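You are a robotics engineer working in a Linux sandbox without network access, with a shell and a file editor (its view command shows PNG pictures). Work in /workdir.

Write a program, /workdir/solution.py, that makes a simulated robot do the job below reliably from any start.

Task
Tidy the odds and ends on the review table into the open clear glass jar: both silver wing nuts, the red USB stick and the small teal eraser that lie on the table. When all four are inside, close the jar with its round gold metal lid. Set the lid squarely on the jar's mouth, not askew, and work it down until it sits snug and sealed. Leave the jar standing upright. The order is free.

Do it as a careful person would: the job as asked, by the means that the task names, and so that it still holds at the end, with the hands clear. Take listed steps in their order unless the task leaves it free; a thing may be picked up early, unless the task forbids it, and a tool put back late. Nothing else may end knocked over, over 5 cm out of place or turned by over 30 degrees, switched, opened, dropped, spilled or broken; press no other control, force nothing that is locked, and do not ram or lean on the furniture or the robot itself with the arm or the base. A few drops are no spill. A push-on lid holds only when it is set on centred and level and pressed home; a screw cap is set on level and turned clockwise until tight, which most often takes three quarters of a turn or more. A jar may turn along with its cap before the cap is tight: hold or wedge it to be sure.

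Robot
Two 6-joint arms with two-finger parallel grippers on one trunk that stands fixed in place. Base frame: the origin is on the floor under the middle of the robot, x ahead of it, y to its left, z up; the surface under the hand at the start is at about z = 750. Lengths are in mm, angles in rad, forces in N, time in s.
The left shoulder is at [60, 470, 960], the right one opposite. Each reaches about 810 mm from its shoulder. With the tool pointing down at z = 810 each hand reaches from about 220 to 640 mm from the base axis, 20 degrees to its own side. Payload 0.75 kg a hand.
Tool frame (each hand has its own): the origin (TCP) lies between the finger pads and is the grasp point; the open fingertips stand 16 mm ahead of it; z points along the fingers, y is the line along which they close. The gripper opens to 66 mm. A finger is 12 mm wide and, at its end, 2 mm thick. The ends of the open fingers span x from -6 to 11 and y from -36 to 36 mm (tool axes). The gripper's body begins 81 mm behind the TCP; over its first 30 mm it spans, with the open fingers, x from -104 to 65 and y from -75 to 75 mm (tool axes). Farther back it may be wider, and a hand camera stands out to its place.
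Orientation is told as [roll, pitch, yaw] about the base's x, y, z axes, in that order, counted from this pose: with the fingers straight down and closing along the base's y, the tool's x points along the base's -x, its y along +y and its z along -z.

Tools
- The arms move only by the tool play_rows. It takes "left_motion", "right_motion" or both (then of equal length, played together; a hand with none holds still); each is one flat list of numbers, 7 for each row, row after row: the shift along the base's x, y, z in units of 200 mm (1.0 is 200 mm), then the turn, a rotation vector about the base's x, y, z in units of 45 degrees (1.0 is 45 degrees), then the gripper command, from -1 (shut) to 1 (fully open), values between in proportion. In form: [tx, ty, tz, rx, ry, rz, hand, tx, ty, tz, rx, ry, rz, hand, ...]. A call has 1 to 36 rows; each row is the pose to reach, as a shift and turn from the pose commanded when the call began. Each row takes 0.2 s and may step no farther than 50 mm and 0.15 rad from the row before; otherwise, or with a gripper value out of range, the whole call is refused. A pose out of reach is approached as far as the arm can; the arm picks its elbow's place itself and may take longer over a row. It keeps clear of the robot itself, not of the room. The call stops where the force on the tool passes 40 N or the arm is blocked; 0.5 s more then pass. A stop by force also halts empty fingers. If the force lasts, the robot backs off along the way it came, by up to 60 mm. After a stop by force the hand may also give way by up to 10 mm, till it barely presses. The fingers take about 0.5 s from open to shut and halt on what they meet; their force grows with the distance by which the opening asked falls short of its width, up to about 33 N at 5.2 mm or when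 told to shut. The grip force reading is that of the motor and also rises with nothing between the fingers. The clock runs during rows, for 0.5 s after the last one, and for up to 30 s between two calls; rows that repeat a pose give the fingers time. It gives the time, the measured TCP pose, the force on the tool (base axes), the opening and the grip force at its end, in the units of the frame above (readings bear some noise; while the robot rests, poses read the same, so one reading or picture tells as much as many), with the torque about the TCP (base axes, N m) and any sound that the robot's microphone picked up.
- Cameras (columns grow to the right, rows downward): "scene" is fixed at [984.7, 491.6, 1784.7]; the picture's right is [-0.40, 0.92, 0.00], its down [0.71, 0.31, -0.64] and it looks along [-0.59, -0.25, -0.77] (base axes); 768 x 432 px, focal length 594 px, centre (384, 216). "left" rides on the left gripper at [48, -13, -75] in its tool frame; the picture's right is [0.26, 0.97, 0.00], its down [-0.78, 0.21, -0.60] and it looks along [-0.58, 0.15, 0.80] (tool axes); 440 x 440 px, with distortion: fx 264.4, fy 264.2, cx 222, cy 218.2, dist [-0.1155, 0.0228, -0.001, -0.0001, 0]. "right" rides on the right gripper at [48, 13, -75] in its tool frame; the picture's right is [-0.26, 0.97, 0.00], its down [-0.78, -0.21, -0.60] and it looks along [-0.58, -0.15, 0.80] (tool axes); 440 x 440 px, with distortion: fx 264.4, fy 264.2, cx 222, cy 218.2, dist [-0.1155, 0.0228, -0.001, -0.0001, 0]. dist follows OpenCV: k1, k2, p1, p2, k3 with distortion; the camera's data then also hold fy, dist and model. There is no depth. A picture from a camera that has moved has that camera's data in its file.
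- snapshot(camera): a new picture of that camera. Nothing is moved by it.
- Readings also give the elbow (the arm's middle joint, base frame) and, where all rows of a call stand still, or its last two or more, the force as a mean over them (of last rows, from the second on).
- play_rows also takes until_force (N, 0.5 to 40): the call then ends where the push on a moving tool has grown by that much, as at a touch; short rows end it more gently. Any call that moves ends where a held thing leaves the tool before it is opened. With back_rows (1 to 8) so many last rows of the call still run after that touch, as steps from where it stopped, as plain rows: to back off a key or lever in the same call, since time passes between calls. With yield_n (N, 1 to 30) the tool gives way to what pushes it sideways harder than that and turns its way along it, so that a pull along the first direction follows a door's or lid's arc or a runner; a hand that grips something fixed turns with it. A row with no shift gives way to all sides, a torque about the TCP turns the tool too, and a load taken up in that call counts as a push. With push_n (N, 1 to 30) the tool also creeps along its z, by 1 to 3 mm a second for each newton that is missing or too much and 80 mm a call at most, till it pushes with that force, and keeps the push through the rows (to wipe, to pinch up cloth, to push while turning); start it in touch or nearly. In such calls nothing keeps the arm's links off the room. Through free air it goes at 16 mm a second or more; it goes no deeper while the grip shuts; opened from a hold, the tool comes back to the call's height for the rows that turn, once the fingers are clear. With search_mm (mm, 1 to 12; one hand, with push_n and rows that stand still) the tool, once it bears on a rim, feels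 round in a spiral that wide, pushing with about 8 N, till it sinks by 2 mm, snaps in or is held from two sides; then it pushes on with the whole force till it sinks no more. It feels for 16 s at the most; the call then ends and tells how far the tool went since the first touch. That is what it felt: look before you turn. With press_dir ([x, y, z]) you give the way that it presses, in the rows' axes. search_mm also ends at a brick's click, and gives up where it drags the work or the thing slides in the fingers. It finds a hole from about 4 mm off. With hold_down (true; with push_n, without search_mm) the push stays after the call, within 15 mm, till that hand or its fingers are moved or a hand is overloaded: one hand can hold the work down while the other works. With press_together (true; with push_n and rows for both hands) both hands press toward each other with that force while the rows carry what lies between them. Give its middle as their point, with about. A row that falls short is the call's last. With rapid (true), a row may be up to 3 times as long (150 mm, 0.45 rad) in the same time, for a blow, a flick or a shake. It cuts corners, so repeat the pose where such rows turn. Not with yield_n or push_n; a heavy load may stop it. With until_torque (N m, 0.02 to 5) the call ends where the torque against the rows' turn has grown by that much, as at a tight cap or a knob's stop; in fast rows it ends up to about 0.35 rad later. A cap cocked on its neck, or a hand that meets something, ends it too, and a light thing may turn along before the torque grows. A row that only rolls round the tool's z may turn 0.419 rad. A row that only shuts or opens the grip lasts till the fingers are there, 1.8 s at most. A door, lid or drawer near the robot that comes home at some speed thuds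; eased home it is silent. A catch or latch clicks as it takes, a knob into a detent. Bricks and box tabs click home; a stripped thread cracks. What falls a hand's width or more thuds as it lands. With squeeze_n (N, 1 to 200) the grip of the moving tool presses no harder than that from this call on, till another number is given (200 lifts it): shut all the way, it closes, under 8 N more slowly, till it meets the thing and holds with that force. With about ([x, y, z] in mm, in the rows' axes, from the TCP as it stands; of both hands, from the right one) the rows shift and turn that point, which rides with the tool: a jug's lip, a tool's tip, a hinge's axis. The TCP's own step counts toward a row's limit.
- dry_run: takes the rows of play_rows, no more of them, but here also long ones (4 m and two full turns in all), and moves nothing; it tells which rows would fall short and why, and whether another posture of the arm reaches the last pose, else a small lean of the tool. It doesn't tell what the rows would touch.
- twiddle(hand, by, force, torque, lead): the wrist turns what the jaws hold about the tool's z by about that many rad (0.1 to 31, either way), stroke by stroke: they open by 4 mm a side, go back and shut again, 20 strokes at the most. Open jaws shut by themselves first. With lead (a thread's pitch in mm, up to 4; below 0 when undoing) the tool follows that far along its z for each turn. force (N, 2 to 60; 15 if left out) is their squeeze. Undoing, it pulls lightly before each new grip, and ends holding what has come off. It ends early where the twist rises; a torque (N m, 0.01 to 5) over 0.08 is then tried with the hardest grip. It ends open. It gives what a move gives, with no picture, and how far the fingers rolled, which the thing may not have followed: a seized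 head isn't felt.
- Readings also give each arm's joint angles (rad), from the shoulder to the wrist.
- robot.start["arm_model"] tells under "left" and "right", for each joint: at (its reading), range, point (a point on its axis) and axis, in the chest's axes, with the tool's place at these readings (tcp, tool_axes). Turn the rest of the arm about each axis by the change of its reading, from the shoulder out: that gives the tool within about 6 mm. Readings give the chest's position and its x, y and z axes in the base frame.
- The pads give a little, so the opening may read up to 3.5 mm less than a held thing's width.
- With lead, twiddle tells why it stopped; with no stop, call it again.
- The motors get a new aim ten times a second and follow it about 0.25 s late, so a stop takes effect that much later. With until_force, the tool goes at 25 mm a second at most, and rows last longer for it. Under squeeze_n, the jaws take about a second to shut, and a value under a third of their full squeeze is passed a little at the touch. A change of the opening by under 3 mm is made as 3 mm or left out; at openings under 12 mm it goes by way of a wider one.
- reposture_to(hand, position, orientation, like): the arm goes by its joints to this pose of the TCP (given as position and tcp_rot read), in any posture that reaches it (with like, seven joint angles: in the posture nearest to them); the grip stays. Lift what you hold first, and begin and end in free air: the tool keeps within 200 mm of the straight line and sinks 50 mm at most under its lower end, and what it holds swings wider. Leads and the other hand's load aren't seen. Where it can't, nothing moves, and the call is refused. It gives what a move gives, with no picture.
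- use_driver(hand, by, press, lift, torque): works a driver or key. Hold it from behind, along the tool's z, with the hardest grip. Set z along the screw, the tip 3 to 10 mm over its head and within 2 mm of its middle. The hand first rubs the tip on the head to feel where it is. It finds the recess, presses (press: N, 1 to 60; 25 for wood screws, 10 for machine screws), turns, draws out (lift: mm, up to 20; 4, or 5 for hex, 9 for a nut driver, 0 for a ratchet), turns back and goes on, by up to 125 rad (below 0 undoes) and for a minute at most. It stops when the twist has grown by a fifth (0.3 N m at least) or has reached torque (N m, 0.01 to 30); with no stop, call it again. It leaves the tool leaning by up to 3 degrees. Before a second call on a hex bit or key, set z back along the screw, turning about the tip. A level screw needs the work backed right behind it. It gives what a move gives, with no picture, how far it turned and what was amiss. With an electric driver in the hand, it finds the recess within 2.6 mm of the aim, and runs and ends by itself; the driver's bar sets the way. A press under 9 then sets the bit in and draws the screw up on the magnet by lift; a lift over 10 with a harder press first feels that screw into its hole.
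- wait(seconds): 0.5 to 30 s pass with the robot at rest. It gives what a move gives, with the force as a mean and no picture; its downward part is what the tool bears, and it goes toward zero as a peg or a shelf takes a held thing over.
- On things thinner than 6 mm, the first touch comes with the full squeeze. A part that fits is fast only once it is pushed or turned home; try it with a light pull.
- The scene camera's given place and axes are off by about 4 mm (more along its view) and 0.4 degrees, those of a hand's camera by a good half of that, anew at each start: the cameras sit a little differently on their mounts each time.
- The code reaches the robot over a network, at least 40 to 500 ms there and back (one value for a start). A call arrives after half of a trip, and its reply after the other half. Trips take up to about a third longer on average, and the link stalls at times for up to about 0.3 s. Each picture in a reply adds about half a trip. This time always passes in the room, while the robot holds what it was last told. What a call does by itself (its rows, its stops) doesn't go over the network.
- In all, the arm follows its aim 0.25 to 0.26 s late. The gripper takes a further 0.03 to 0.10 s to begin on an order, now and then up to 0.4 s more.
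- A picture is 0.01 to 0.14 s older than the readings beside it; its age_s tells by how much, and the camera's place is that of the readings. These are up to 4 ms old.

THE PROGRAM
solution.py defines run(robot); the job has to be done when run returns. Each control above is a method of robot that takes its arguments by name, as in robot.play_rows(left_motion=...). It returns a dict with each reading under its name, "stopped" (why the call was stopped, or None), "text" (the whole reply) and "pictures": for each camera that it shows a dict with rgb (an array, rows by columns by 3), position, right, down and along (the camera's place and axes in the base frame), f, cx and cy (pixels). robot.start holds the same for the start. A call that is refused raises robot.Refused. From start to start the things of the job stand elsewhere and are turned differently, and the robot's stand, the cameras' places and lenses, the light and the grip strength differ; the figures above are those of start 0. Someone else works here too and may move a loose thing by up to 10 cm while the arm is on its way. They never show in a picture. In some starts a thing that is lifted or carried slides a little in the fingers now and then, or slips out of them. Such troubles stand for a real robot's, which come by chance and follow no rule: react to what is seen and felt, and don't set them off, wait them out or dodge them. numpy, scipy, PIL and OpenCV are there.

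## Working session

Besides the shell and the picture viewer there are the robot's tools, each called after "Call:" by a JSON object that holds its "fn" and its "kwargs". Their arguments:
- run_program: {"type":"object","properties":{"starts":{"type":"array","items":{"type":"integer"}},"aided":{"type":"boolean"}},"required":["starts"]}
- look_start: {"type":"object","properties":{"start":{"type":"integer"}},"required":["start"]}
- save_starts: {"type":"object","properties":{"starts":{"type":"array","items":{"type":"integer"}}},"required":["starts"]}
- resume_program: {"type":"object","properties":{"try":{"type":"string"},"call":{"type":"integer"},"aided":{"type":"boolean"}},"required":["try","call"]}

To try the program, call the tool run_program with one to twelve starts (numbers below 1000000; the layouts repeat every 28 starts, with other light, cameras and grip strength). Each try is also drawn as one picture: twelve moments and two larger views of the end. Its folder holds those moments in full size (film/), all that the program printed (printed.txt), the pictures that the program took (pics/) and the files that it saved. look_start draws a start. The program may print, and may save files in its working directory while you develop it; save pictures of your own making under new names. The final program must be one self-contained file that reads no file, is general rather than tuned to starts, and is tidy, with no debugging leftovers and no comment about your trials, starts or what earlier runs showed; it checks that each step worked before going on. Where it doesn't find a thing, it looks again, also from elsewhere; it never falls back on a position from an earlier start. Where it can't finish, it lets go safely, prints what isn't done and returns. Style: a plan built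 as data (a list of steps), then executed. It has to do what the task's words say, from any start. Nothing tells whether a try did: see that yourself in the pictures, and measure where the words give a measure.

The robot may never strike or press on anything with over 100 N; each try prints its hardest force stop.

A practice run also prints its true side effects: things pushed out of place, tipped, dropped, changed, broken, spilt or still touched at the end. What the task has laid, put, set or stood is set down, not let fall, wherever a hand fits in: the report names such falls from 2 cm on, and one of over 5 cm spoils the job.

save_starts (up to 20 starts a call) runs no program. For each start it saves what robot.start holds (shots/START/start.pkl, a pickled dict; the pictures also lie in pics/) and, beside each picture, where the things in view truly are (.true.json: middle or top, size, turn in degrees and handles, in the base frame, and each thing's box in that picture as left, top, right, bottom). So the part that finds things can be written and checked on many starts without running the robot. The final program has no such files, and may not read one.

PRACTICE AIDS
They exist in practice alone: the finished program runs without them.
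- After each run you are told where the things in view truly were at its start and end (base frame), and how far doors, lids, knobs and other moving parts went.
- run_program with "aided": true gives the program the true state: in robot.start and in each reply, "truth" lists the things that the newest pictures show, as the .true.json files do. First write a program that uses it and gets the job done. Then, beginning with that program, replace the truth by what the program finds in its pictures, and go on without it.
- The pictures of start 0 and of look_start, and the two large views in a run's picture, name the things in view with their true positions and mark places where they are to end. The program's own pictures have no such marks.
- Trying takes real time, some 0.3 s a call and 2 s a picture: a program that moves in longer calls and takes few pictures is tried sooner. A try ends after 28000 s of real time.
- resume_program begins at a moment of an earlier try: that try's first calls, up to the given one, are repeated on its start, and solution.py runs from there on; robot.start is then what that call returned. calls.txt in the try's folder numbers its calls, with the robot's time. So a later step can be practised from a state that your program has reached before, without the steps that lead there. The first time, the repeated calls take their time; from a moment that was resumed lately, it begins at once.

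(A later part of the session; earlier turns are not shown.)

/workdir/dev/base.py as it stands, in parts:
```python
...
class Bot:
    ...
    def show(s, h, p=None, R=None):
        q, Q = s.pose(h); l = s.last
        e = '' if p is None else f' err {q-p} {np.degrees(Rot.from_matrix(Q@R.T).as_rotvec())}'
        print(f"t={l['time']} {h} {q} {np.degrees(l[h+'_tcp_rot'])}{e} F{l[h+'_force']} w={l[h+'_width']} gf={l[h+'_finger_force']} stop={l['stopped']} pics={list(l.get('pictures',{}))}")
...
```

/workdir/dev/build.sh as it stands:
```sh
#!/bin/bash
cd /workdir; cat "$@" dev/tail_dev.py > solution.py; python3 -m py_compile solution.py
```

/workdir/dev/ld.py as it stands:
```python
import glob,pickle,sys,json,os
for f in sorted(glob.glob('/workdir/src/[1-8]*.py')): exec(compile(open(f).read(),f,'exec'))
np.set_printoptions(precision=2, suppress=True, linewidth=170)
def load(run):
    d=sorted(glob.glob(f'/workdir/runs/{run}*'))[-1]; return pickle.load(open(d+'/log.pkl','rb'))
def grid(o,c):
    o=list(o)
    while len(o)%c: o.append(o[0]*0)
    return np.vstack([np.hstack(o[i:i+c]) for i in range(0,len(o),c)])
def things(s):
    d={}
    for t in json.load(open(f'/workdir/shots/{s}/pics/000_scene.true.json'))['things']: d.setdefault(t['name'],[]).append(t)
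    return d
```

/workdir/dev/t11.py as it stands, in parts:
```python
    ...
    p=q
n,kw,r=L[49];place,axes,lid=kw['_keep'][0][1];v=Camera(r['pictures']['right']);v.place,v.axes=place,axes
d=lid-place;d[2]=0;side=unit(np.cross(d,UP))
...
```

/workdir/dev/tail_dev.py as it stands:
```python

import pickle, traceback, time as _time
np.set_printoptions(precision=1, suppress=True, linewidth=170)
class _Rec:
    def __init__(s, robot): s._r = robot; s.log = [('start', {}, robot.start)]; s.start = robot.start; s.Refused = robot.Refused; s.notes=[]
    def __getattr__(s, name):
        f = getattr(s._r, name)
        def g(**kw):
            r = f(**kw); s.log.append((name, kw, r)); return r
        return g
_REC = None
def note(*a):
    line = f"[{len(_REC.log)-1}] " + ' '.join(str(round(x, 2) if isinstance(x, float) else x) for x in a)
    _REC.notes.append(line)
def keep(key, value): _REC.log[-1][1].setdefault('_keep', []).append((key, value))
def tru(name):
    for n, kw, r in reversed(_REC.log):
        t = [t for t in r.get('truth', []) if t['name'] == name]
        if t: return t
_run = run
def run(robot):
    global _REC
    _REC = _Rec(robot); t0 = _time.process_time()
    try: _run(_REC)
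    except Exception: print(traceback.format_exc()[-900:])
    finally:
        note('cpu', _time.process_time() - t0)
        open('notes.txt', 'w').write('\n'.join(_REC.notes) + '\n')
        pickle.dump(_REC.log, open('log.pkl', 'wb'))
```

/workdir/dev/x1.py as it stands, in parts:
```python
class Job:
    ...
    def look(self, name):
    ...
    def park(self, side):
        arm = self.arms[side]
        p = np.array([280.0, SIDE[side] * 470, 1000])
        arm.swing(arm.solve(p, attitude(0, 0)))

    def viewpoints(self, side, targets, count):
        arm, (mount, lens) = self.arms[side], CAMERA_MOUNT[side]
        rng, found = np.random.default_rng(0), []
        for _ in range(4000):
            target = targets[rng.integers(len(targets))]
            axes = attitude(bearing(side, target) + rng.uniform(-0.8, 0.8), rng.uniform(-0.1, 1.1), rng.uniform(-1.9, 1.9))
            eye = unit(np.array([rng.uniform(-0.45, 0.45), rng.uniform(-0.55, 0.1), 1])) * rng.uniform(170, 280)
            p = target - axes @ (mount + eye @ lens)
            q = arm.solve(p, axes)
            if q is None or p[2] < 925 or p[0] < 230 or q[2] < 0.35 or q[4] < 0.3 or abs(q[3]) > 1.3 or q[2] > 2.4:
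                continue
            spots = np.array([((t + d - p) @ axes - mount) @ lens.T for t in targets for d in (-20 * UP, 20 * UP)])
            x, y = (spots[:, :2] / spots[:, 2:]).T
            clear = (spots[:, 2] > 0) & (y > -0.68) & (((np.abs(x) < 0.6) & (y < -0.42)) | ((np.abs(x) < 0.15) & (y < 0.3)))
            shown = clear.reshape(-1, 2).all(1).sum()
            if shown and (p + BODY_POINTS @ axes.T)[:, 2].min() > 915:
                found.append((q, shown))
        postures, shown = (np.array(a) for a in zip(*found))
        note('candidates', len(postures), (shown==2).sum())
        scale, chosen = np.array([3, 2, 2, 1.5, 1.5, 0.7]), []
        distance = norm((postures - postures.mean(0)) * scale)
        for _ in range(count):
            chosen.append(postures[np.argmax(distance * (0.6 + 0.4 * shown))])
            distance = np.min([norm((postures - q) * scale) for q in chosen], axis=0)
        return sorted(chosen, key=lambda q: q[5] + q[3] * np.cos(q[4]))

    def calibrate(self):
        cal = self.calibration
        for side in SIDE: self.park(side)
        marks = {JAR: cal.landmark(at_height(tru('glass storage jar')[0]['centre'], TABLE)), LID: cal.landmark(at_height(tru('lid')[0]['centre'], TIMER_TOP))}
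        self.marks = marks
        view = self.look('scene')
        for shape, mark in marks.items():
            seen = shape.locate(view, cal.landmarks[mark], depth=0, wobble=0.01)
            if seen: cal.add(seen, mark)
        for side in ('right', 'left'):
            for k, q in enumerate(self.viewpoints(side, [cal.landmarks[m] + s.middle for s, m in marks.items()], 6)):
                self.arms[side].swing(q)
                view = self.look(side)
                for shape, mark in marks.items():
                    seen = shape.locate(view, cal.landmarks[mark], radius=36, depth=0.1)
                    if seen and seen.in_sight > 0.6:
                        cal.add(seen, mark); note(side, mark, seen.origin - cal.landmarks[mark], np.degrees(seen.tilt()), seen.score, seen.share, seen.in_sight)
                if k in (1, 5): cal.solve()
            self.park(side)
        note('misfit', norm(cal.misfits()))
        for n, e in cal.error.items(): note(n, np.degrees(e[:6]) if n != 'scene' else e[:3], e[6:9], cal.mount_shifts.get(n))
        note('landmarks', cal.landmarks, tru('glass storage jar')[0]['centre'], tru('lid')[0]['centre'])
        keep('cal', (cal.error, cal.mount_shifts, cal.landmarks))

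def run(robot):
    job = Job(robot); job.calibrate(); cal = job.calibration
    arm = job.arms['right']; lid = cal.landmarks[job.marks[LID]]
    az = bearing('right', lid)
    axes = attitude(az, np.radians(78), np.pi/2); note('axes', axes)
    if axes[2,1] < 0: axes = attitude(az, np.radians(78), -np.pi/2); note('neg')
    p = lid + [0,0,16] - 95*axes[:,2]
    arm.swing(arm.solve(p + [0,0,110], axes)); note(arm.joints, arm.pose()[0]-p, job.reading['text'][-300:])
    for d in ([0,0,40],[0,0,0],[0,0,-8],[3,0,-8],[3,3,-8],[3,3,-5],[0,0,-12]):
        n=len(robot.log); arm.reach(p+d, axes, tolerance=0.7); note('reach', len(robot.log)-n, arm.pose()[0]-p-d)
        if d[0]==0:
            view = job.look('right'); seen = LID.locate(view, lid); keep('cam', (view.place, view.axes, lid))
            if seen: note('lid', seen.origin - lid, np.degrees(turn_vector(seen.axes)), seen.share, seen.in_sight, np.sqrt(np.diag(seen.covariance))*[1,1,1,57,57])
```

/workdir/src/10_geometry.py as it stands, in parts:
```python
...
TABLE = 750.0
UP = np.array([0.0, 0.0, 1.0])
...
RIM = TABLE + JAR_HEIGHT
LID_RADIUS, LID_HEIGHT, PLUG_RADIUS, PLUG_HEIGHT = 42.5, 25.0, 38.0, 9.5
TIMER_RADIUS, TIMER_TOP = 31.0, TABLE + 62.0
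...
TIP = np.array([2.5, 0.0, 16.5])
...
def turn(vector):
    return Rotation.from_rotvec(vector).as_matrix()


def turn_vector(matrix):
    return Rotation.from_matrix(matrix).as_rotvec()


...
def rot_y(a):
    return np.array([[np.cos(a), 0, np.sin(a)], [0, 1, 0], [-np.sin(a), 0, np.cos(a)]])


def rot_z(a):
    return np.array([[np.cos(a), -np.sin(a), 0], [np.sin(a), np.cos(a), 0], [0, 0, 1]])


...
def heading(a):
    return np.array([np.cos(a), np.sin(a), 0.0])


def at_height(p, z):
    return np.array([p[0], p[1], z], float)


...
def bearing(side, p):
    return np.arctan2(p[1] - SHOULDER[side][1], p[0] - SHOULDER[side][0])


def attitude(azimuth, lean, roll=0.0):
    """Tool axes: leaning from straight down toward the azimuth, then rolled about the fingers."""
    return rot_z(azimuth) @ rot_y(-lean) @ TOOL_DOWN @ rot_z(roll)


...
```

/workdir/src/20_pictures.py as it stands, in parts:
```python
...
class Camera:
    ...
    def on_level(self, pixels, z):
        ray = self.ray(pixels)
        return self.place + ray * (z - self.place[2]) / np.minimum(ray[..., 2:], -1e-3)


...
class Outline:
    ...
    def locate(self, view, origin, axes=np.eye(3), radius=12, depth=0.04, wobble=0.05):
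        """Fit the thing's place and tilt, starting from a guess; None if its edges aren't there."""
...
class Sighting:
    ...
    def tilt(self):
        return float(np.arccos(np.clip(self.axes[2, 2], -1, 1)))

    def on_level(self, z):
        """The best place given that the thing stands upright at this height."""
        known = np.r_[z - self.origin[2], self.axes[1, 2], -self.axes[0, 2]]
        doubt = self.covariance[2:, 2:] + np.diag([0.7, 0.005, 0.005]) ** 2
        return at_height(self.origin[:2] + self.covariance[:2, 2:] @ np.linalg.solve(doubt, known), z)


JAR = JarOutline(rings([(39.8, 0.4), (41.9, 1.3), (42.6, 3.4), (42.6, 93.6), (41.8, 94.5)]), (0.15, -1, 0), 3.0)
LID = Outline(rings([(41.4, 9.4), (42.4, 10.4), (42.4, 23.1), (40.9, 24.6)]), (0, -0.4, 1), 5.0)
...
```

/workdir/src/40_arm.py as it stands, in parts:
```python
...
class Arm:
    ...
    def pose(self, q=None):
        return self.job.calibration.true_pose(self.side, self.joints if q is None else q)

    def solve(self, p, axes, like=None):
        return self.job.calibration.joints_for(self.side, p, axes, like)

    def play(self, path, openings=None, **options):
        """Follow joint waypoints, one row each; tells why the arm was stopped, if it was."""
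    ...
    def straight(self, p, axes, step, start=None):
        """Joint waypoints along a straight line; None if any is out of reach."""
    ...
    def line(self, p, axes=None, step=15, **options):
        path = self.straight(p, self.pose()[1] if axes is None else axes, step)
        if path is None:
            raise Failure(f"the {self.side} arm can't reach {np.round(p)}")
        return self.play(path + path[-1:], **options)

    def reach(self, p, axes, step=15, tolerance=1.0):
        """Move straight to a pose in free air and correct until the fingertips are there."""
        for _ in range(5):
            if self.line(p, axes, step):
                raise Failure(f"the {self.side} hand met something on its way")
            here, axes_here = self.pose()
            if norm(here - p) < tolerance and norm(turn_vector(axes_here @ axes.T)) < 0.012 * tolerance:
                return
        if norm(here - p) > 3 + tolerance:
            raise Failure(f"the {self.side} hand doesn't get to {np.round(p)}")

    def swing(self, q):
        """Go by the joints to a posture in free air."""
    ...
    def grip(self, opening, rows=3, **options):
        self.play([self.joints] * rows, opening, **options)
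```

View /workdir/pics/a.png

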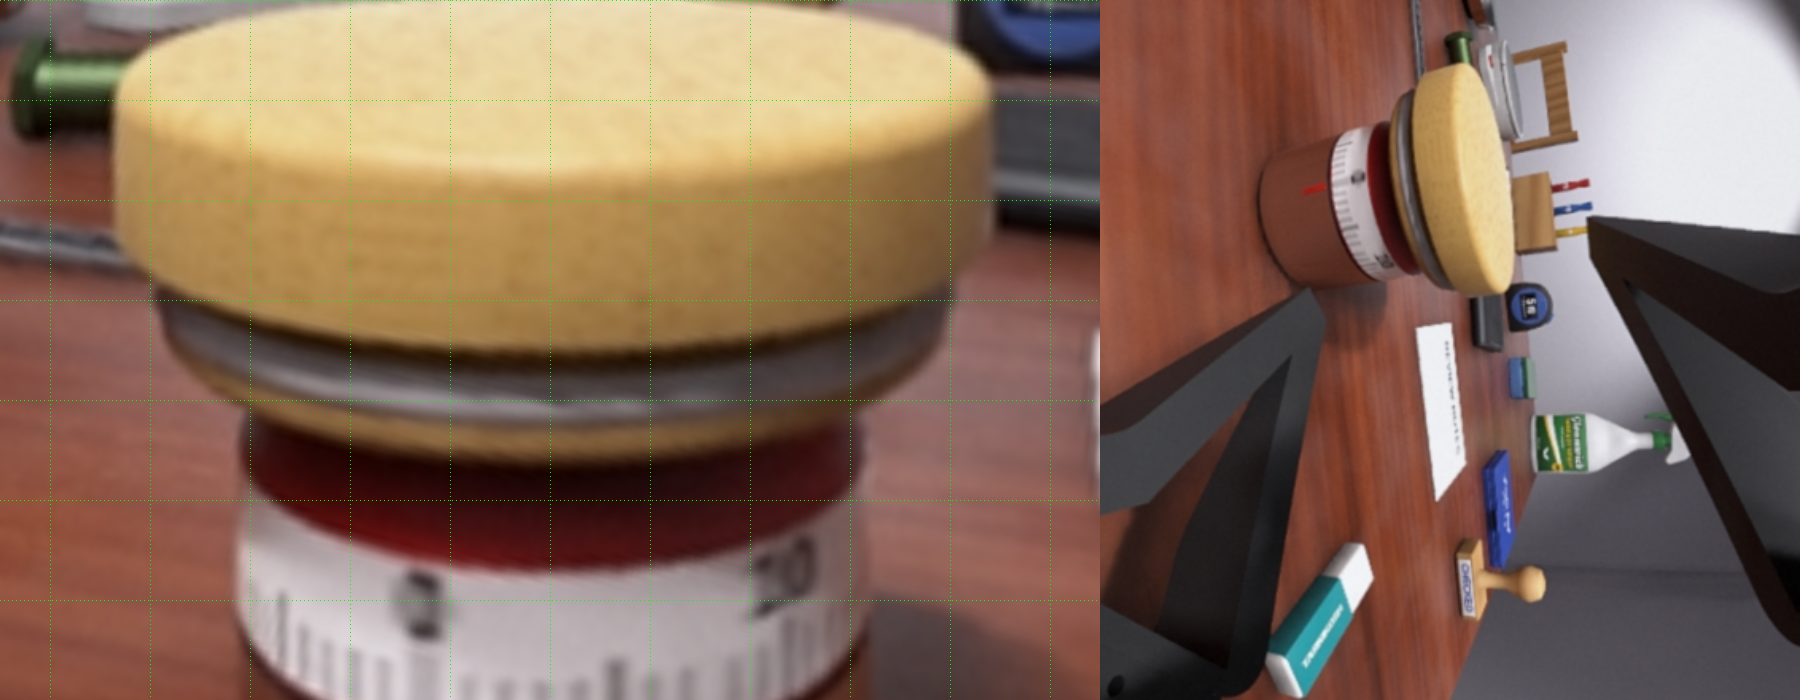

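```bash
cd /workdir; sed -i 's/42.5, 25.0, 38.0, 9.5/42.5, 25.0, 37.0, 10.0/' src/10_geometry.py; sed -i 's/def reach(self, p, axes, step=15, tolerance=1.0)/def reach(self, p, axes, step=15, tolerance=1.5)/' src/40_arm.py
python3 - <<'EOF'
s=open('/workdir/dev/x1.py').read().split('def run(robot):')[0]
import re
s=s.replace("note(side, mark, seen.origin - cal.landmarks[mark], np.degrees(seen.tilt()), seen.score, seen.share, seen.in_sight)","0").replace("        note('candidates', len(postures), (shown==2).sum())\n","").replace(", cal.mount_shifts.get(n))",")")
open('/workdir/dev/job0.py','w').write(s)
EOF
cat > dev/x2.py <<'EOF'
def st(job, tag, side='right'):
    r = job.reading
    note(tag, job.arms[side].pose()[0], 'w', r[side+'_width'], 'gf', r[side+'_finger_force'], 'F', r[side+'_force'], r['stopped'], [l for l in r['text'].split('\n') if 'sound' in l or 'heard' in l or 'click' in l])
def tl(tag):
    l, j = tru('lid')[0], tru('glass storage jar')[0]
    note('   truth', tag, 'lid', l['centre'], l['tilt'], l['foot_top_z'], 'jar', j['centre'], j['tilt'])
def run(robot):
    job = Job(robot); job.calibrate(); cal = job.calibration
    arm = job.arms['right']; lid = cal.landmarks[job.marks[LID]]; jar = cal.landmarks[job.marks[JAR]]
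    left = job.arms['left']
    az = bearing('right', lid); axes = attitude(az, np.radians(82), np.pi/2)
    tip = lid + [0,0,12.5] - 30*heading(az); p = tip - axes @ TIP
    arm.swing(arm.solve(p - 45*heading(az) + [0,0,100], axes))
    arm.reach(p - 45*heading(az) + [0,0,5], axes)
    seen = LID.locate(job.look('right'), lid); note('lid', seen.origin - lid); p += seen.origin - lid
    arm.opening = 34
    arm.reach(p - 20*heading(az), axes); st(job, 'pre')
    arm.line(p, axes, step=5); st(job, 'in'); note('err', arm.pose()[0]-p); job.look('right'); tl('in')
    arm.grip(0, 5); st(job, 'shut'); job.look('right'); tl('shut')
    arm.line(p + [0,0,70], axes, step=8); st(job, 'up')
    P, A = arm.pose(); view = job.look('right'); tl('up')
    seen = LID.locate(view, lid + P - p, wobble=0.15); note('held', seen.origin - (lid+P-p), np.degrees(turn_vector(seen.axes)), seen.share, seen.in_sight, np.sqrt(np.diag(seen.covariance))*[1,1,1,57,57])
    own_o, own_up = (seen.origin - P) @ A, seen.axes[:,2] @ A; note('own', own_o, own_up*100)
    az = bearing('right', jar); phi = np.radians(9)
    up = rot_z(az) @ rot_y(phi) @ UP
    A2 = attitude(az, np.radians(82) - phi, np.pi/2); A2 = turn(np.cross(A2 @ own_up, up)) @ A2
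    o = at_height(jar, RIM - 1.0) - 0.5*heading(az); p2 = o - A2 @ own_o
    arm.swing(arm.solve(p2 + [0,0,40], A2)); arm.reach(p2 + [0,0,20], A2); st(job, 'over')
    lp = at_height(jar, 935) - 75*heading(bearing('left', jar)); left.swing(left.solve(lp, attitude(bearing('left', jar), 0.35)))
    def both(tag, guess):
        for side in ('left', 'right'):
            view = job.look(side); seen = LID.locate(view, guess, turn(np.cross(UP, up)), wobble=0.15); sj = JAR.locate(view, jar)
            if seen: note(tag, side, 'lid', seen.origin - at_height(jar, RIM), np.degrees(turn_vector(seen.axes)), seen.share, seen.in_sight, 'jar', sj and sj.on_level(TABLE) - jar)
        tl(tag)
    both('over', o + [0,0,20])
    arm.reach(p2 + [0,0,12], A2, tolerance=1.0)
    arm.line(p2, A2, step=3); st(job, 'down'); note('err', arm.pose()[0]-p2); both('down', o)
    w = arm.width
    path = arm.straight(p2 + 3*A2[:,1], A2, 1.0); arm.play(path + path[-1:]*2, w + 8); st(job, 'open'); both('open', o)
    arm.line(p2 + 3*A2[:,1] - 25*heading(az), A2, step=3); st(job, 'out'); both('out', o - [0,0,3])
    arm.line(p2 - 30*heading(az) + [0,0,80], A2)
    job.park('left')
    A3 = attitude(az, np.radians(25)); p3 = at_height(jar, RIM + 25) - A3 @ TIP
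    arm.opening = 0
    arm.swing(arm.solve(p3 + [0,0,50], A3)); arm.reach(p3 + [0,0,5], A3); st(job, 'above')
    for d in (8, 14, 20, 26, 34, 42):
        arm.line(arm.pose()[0] - [0,0,8], A3, step=3); st(job, 'press'); job.look('scene'); tl('press')
        if job.reading['stopped']: break
    arm.line(p3 + [0,0,50], A3); job.look('right'); job.look('scene'); tl('end')
EOF
dev/build.sh src/{10,20,30,40}_*.py dev/job0.py dev/x2.py
```

```text
(no output)
```

Call:
{"fn": "run_program", "kwargs": {"starts": [12], "aided": true}}

```text
start 12: the program ran to its end; ended at 154 s after 84 calls; force stops 0; side effects: none; picture: runs/007_start12/film.png
truly, at the start (base frame, mm): wing nut middle [441.0, 101.0, 760.0], turned 100.0 degrees; glass storage jar middle [411.0, 6.0, 797.0], turned -62.0 degrees; wing nut middle [470.0, 198.0, 760.0], turned 57.0 degrees; usb stick middle [367.0, 366.0, 754.0], turned 11.0 degrees; eraser middle [448.0, -337.0, 756.0], turned 13.0 degrees; lid middle [470.0, -170.0, 825.0], turned -90.0 degrees; dial middle [470.0, -170.0, 798.0], turned to 0.0 degrees (shut 0.0, open 355.0); kitchen timer middle [470.0, -170.0, 767.0], turned -90.0 degrees; padlock middle [640.0, -150.0, 757.0], turned -70.0 degrees; digital calliper middle [624.0, 49.0, 754.0], turned -90.0 degrees; index card middle [625.0, -280.0, 751.0], turned -87.0 degrees; calliper slider middle [633.0, 106.0, 757.0], slid to 12.0 (shut 0.0, open 145.0)
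truly, at the end (base frame, mm): wing nut middle [441.0, 101.0, 760.0], turned 100.0 degrees; glass storage jar middle [412.0, 7.0, 797.0], turned -62.0 degrees; wing nut middle [470.0, 198.0, 760.0], turned 57.0 degrees; usb stick middle [367.0, 366.0, 754.0], turned 11.0 degrees; eraser middle [448.0, -337.0, 756.0], turned 13.0 degrees; lid middle [412.0, 7.0, 847.0], turned -71.0 degrees; dial middle [470.0, -170.0, 798.0], turned to 0.0 degrees (shut 0.0, open 355.0); kitchen timer middle [470.0, -170.0, 767.0], turned -90.0 degrees; digital calliper middle [624.0, 49.0, 754.0], turned -90.0 degrees; calliper slider middle [633.0, 106.0, 757.0], slid to 12.0 (shut 0.0, open 145.0); padlock middle [640.0, -150.0, 757.0], turned -70.0 degrees; torch button middle [755.0, 25.0, 778.0], slid to -0.0 (shut 0.0, open 2.0); pocket torch middle [750.0, 40.0, 765.0], turned -72.0 degrees; index card middle [625.0, -280.0, 751.0], turned -87.0 degrees; digital scale middle [700.0, 250.0, 760.0], turned -90.0 degrees; wallet middle [775.0, -190.0, 759.0], turned -98.0 degrees
truly, parts that move: dial turns from 0 (shut) to 355 (open) degrees: 0 at the start, 0 to 0 on the way, 0 at the end; calliper slider slides from 0 (shut) to 145 (open) mm: 12 at the start, 12 to 12 on the way, 12 at the end; ink pad lid turns from 0 (shut) to 150 (open) degrees: -0 at the start, -0 to -0 on the way, -0 at the end; torch button slides from 0 (shut) to 2 (open) mm: -0 at the start, -0 to -0 on the way, -0 at the end; tare button slides from 0 (shut) to 2 (open) mm: -0 at the start, -0 to -0 on the way, -0 at the end; scale power button slides from 0 (shut) to 2 (open) mm: -0 at the start, -0 to -0 on the way, -0 at the end
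```

```bash
cd /workdir; tail -n +6 $(ls -d runs/*|tail -1)/notes.txt
```

```text
[35] lid [-0.4 -0.5  1.3]
[37] pre [ 418.1 -208.   828.2] w 34.0 gf 0.0 F [-7.2, -3.9, 8.0] None []
[38] in [ 433.8 -196.8  827.3] w 34.0 gf 0.0 F [-6.9, -5.5, 7.3] None []
[38] err [ 0.8  0.  -0.7]
[39]    truth in lid [470.0, -170.0, 825.0] 0 [812.0, 837.0] jar [411.0, 6.0, 797.0] 0
[40] shut [ 434.1 -196.6  827.1] w 24.8 gf 24.2 F [-3.5, -4.7, 10.0] None []
[41]    truth shut lid [470.0, -170.0, 825.0] 0 [812.0, 838.0] jar [411.0, 6.0, 797.0] 0
[42] up [ 432.9 -197.4  894.9] w 24.8 gf 24.6 F [6.5, 4.5, -10.4] None []
[43]    truth up lid [469.0, -171.0, 892.0] 0 [879.0, 905.0] jar [411.0, 6.0, 797.0] 0
[43] held [-1.3 -0.6  1.4] [-0.2  0.6  0. ] 0.94 0.82 [0.2 0.1 0.1 0.2 0.1]
[43] own [ 2.9 -7.6 47.2] [  0.1  99.  -14. ]
[46] over [386.9 -26.7 883.4] w 24.8 gf 24.5 F [8.3, 9.0, -4.1] None []
[48] over left lid [ 0.2  0.9 17.5] [-6.5  5.   0. ] 0.85 1.0 jar [-0.4  0.3  0. ]
[49] over right lid [ 0.2  0.1 18.7] [-6.9  5.1  0. ] 0.85 0.83 jar [2.4 3.2 0. ]
[49]    truth over lid [412.0, 8.0, 875.0] 8 [853.0, 896.0] jar [411.0, 6.0, 797.0] 0
[54] down [386.2 -27.1 866.8] w 24.8 gf 24.1 F [-8.2, -7.5, 7.4] None []
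[54] err [0.1 0.6 2.7]
[55] down left lid [0.2 0.6 0.9] [-6.9  4.6 -0. ] 0.82 1.0 jar [-0.6  0.4  0. ]
[56] down right lid [0.1 0.3 2.4] [-7.   5.1  0. ] 0.86 0.82 jar [ 0.2 -0.   0. ]
[56]    truth down lid [412.0, 8.0, 858.0] 8 [837.0, 879.0] jar [411.0, 6.0, 797.0] 0
[57] open [387.  -26.5 867.2] w 32.9 gf 0.4 F [-3.4, -5.2, -10.0] None []
[58] open left lid [ 0.4  0.8 -3.2] [-8.7  6.1 -0. ] 0.83 1.0 jar [-0.3  0.2  0. ]
[59] open right lid [ 0.7  0.8 -2.8] [-7.9  4.9 -0.1] 0.69 0.93 jar [0.2 0.  0. ]
[59]    truth open lid [413.0, 9.0, 854.0] 11 [830.0, 878.0] jar [411.0, 6.0, 797.0] 0
[60] out [372.  -47.8 867.8] w 32.8 gf 0.1 F [8.2, 10.1, -10.1] None []
[61] out left lid [ 0.4 -0.3 -9.4] [-0.6 -0.1 -0. ] 0.97 1.0 jar [ 1.1 -0.3  0. ]
[62] out right lid [12.5  3.9 -5.4] [-6.1  4.5  0. ] 0.67 0.85 jar [0.6 0.6 0. ]
[62]    truth out lid [411.0, 6.0, 848.0] 0 [836.0, 861.0] jar [411.0, 7.0, 797.0] 0
[69] above [407.7   6.  889.9] w 0.0 gf 18.7 F [-0.4, 0.9, -6.5] None []
[70] press [406.7   4.3 883.7] w 0.0 gf 18.8 F [4.5, 8.3, 3.9] None []
[71]    truth press lid [411.0, 6.0, 848.0] 0 [836.0, 861.0] jar [411.0, 7.0, 797.0] 0
[72] press [406.3   2.9 879.1] w 0.0 gf 19.0 F [-2.1, -2.0, 6.1] None []
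[73]    truth press lid [412.0, 7.0, 848.0] 0 [835.0, 861.0] jar [411.0, 7.0, 797.0] 0
[74] press [406.6   3.4 878. ] w 0.0 gf 19.0 F [-6.7, -9.5, 11.7] None ['heard: snap']
[75]    truth press lid [411.0, 7.0, 847.0] 0 [834.0, 860.0] jar [411.0, 7.0, 797.0] 0
[76] press [408.    5.2 877.8] w 0.0 gf 19.4 F [-13.5, -16.6, 13.0] None []
[77]    truth press lid [411.0, 7.0, 847.0] 0 [834.0, 860.0] jar [411.0, 7.0, 797.0] 0
[78] press [410.    6.9 878.3] w 0.0 gf 18.5 F [-10.8, -15.0, 19.1] None []
[79]    truth press lid [413.0, 8.0, 848.0] 1 [834.0, 862.0] jar [412.0, 7.0, 798.0] 1
[80] press [412.5   9.9 879.8] w 0.0 gf 19.1 F [-14.4, -20.9, 21.8] None []
[81]    truth press lid [415.0, 10.0, 849.0] 3 [833.0, 865.0] jar [413.0, 8.0, 799.0] 3
[84]    truth end lid [412.0, 7.0, 847.0] 0 [834.0, 860.0] jar [412.0, 7.0, 797.0] 0
[84] cpu 14.79
```

```bash
cd /workdir/dev; cat > show.py <<'EOF'
import sys
from ld import *
# show.py run cols scale idx...
L=load(sys.argv[1]);o=[];sc=float(sys.argv[3])
for i in map(int,sys.argv[4:]):
    for h,pic in L[i][2]['pictures'].items():
        if i==0 and h!='scene': continue
        im=pic['rgb'][...,::-1]
        im=im[::-1,::-1] if h!='scene' else cv2.copyMakeBorder(im[:,164:604],0,8,0,0,0)
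        im=cv2.resize(im,None,fx=sc,fy=sc,interpolation=cv2.INTER_CUBIC if sc>1 else cv2.INTER_AREA);cv2.putText(im,f'{i} {h}',(4,14),0,.5,(0,255,255));o.append(im)
cv2.imwrite('/workdir/pics/a.png',grid(o,int(sys.argv[2])))
EOF
python3 show.py 007 4 0.9 39 43 55 56 59 61 62 83; python3 -c "
from ld import *
L=load('007');print([k for k in L[74][2] if 'left' not in k and 'right' not in k],L[74][2].get('heard'))"
```

```text
['stopped', 'text', 'time', 'chest position', 'chest axes', 'heard', 'truth', 'pictures'] snap
```

View /workdir/pics/a.png

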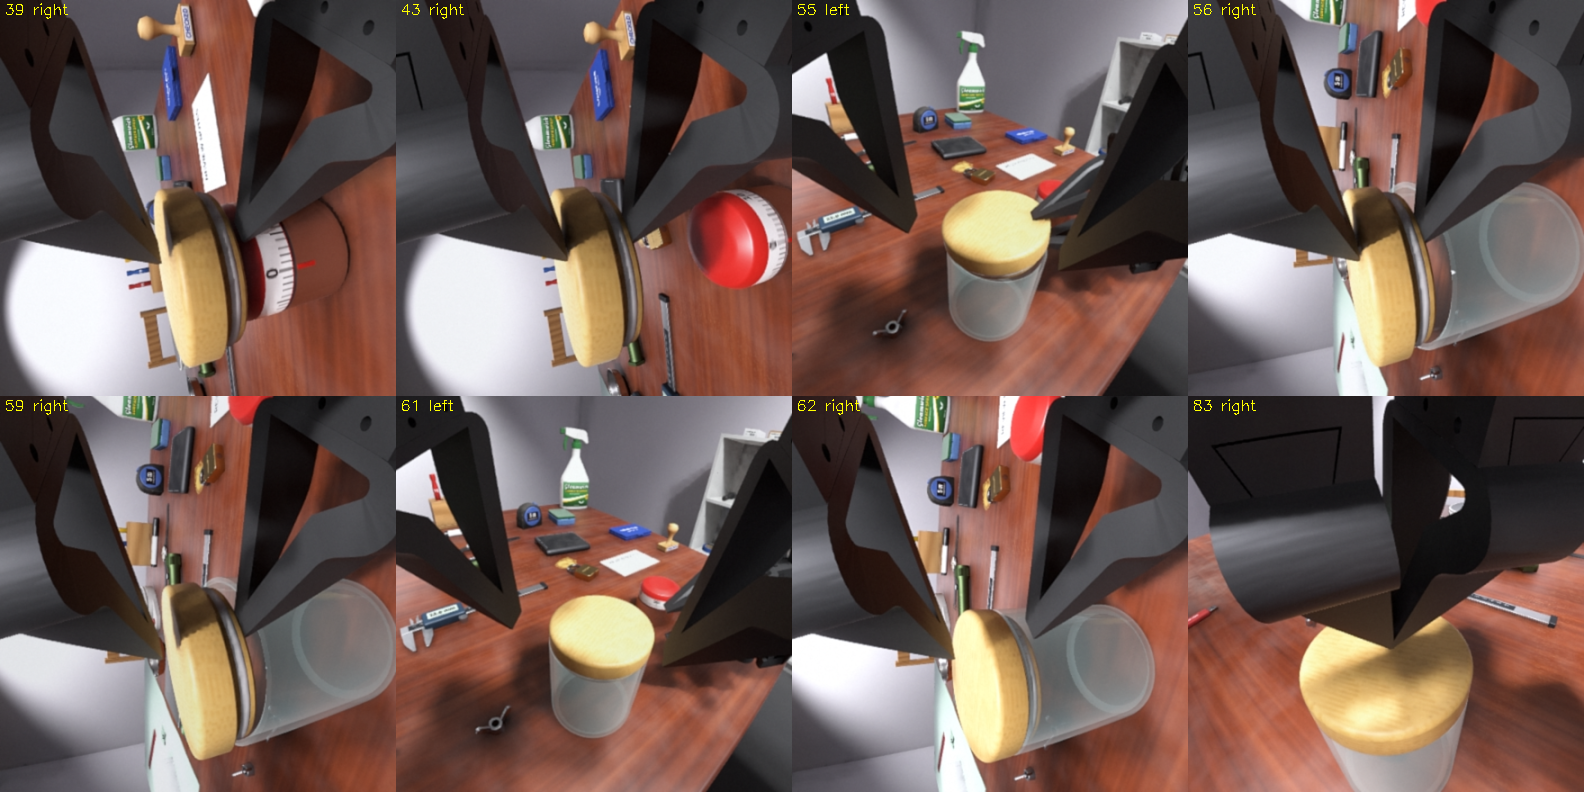

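```bash
cd /workdir; ls -la . src dev runs; wc -l src/*.py dev/*.py
```

```text
.:
total 112
drwxr-xr-x  9 agent agent  4096 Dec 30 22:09 .
drwxr-xr-x 22 root  root   4096 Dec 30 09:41 ..
drwxr-xr-x  2 agent agent  4096 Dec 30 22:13 __pycache__
drwxr-xr-x  2 agent agent  4096 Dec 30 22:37 dev
drwxr-xr-x  2 agent agent  4096 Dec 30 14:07 pics
drwxr-xr-x  9 agent agent  4096 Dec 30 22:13 runs
drwxr-xr-x 42 agent agent  4096 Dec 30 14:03 shots
-rw-r--r--  1 agent agent 35974 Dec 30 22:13 solution.py
drwxr-xr-x  2 agent agent  4096 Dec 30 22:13 src
drwxr-xr-x  3 agent agent  4096 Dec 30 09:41 start0
-rw-r--r--  1 agent agent 37117 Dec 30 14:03 truth_list.txt

dev:
total 34784
drwxr-xr-x 2 agent agent     4096 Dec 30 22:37 .
drwxr-xr-x 9 agent agent     4096 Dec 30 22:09 ..
-rw-r--r-- 1 agent agent      941 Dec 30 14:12 a1.py
-rw-r--r-- 1 agent agent     2197 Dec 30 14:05 base.py
-rwxr-xr-x 1 agent agent       99 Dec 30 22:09 build.sh
-rw-r--r-- 1 agent agent 35483637 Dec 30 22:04 cal.pkl
-rw-r--r-- 1 agent agent     1486 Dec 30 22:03 cam.py
-rw-r--r-- 1 agent agent      815 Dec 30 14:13 crops.py
-rw-r--r-- 1 agent agent      842 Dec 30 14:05 e1.py
-rw-r--r-- 1 agent agent      657 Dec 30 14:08 e2.py
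-rw-r--r-- 1 agent agent     2591 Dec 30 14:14 e3.py
-rw-r--r-- 1 agent agent     4129 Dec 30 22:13 job0.py
-rw-r--r-- 1 agent agent     1578 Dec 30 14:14 kin.py
-rw-r--r-- 1 agent agent      599 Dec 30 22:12 ld.py
-rw-r--r-- 1 agent agent      723 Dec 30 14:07 mont.py
-rw-r--r-- 1 agent agent      571 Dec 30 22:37 show.py
-rw-r--r-- 1 agent agent      441 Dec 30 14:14 t1.py
-rw-r--r-- 1 agent agent     1731 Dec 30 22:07 t10.py
-rw-r--r-- 1 agent agent      995 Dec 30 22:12 t11.py
-rw-r--r-- 1 agent agent     1271 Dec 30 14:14 t2.py
-rw-r--r-- 1 agent agent     1601 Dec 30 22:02 t3.py
-rw-r--r-- 1 agent agent      482 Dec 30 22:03 t4.py
-rw-r--r-- 1 agent agent     1079 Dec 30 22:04 t5.py
-rw-r--r-- 1 agent agent     2535 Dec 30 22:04 t6.py
-rw-r--r-- 1 agent agent      746 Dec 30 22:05 t7.py
-rw-r--r-- 1 agent agent      832 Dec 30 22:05 t8.py
-rw-r--r-- 1 agent agent     2980 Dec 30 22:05 t9.py
-rw-r--r-- 1 agent agent     1158 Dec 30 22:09 tail_dev.py
-rw-r--r-- 1 agent agent     7249 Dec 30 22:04 vis.py
-rw-r--r-- 1 agent agent     5285 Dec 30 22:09 x1.py
-rw-r--r-- 1 agent agent     3474 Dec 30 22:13 x2.py

runs:
total 36
drwxr-xr-x 9 agent agent 4096 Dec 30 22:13 .
drwxr-xr-x 9 agent agent 4096 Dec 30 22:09 ..
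drwxr-xr-x 4 agent agent 4096 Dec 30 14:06 003_start0
drwxr-xr-x 4 agent agent 4096 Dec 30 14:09 004_start5
drwxr-xr-x 4 agent agent 4096 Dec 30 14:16 005_start12
drwxr-xr-x 4 agent agent 4096 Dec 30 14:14 005_start21
drwxr-xr-x 4 agent agent 4096 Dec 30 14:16 005_start3
drwxr-xr-x 4 agent agent 4096 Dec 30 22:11 006_start12
drwxr-xr-x 4 agent agent 4096 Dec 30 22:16 007_start12

src:
total 44
drwxr-xr-x 2 agent agent  4096 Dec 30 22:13 .
drwxr-xr-x 9 agent agent  4096 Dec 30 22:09 ..
-rw-r--r-- 1 agent agent  6211 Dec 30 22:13 10_geometry.py
-rw-r--r-- 1 agent agent 11043 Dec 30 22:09 20_pictures.py
-rw-r--r-- 1 agent agent  4771 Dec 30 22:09 30_calibration.py
-rw-r--r-- 1 agent agent  5188 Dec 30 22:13 40_arm.py
  165 src/10_geometry.py
  225 src/20_pictures.py
   99 src/30_calibration.py
  110 src/40_arm.py
   17 dev/a1.py
   40 dev/base.py
   31 dev/cam.py
   15 dev/crops.py
   18 dev/e1.py
   16 dev/e2.py
   46 dev/e3.py
   78 dev/job0.py
   29 dev/kin.py
   13 dev/ld.py
   14 dev/mont.py
   11 dev/show.py
   10 dev/t1.py
   28 dev/t10.py
   20 dev/t11.py
   25 dev/t2.py
   29 dev/t3.py
   10 dev/t4.py
   20 dev/t5.py
   48 dev/t6.py
   13 dev/t7.py
   13 dev/t8.py
   50 dev/t9.py
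   29 dev/tail_dev.py
  111 dev/vis.py
   92 dev/x1.py
   49 dev/x2.py
 1474 total
```

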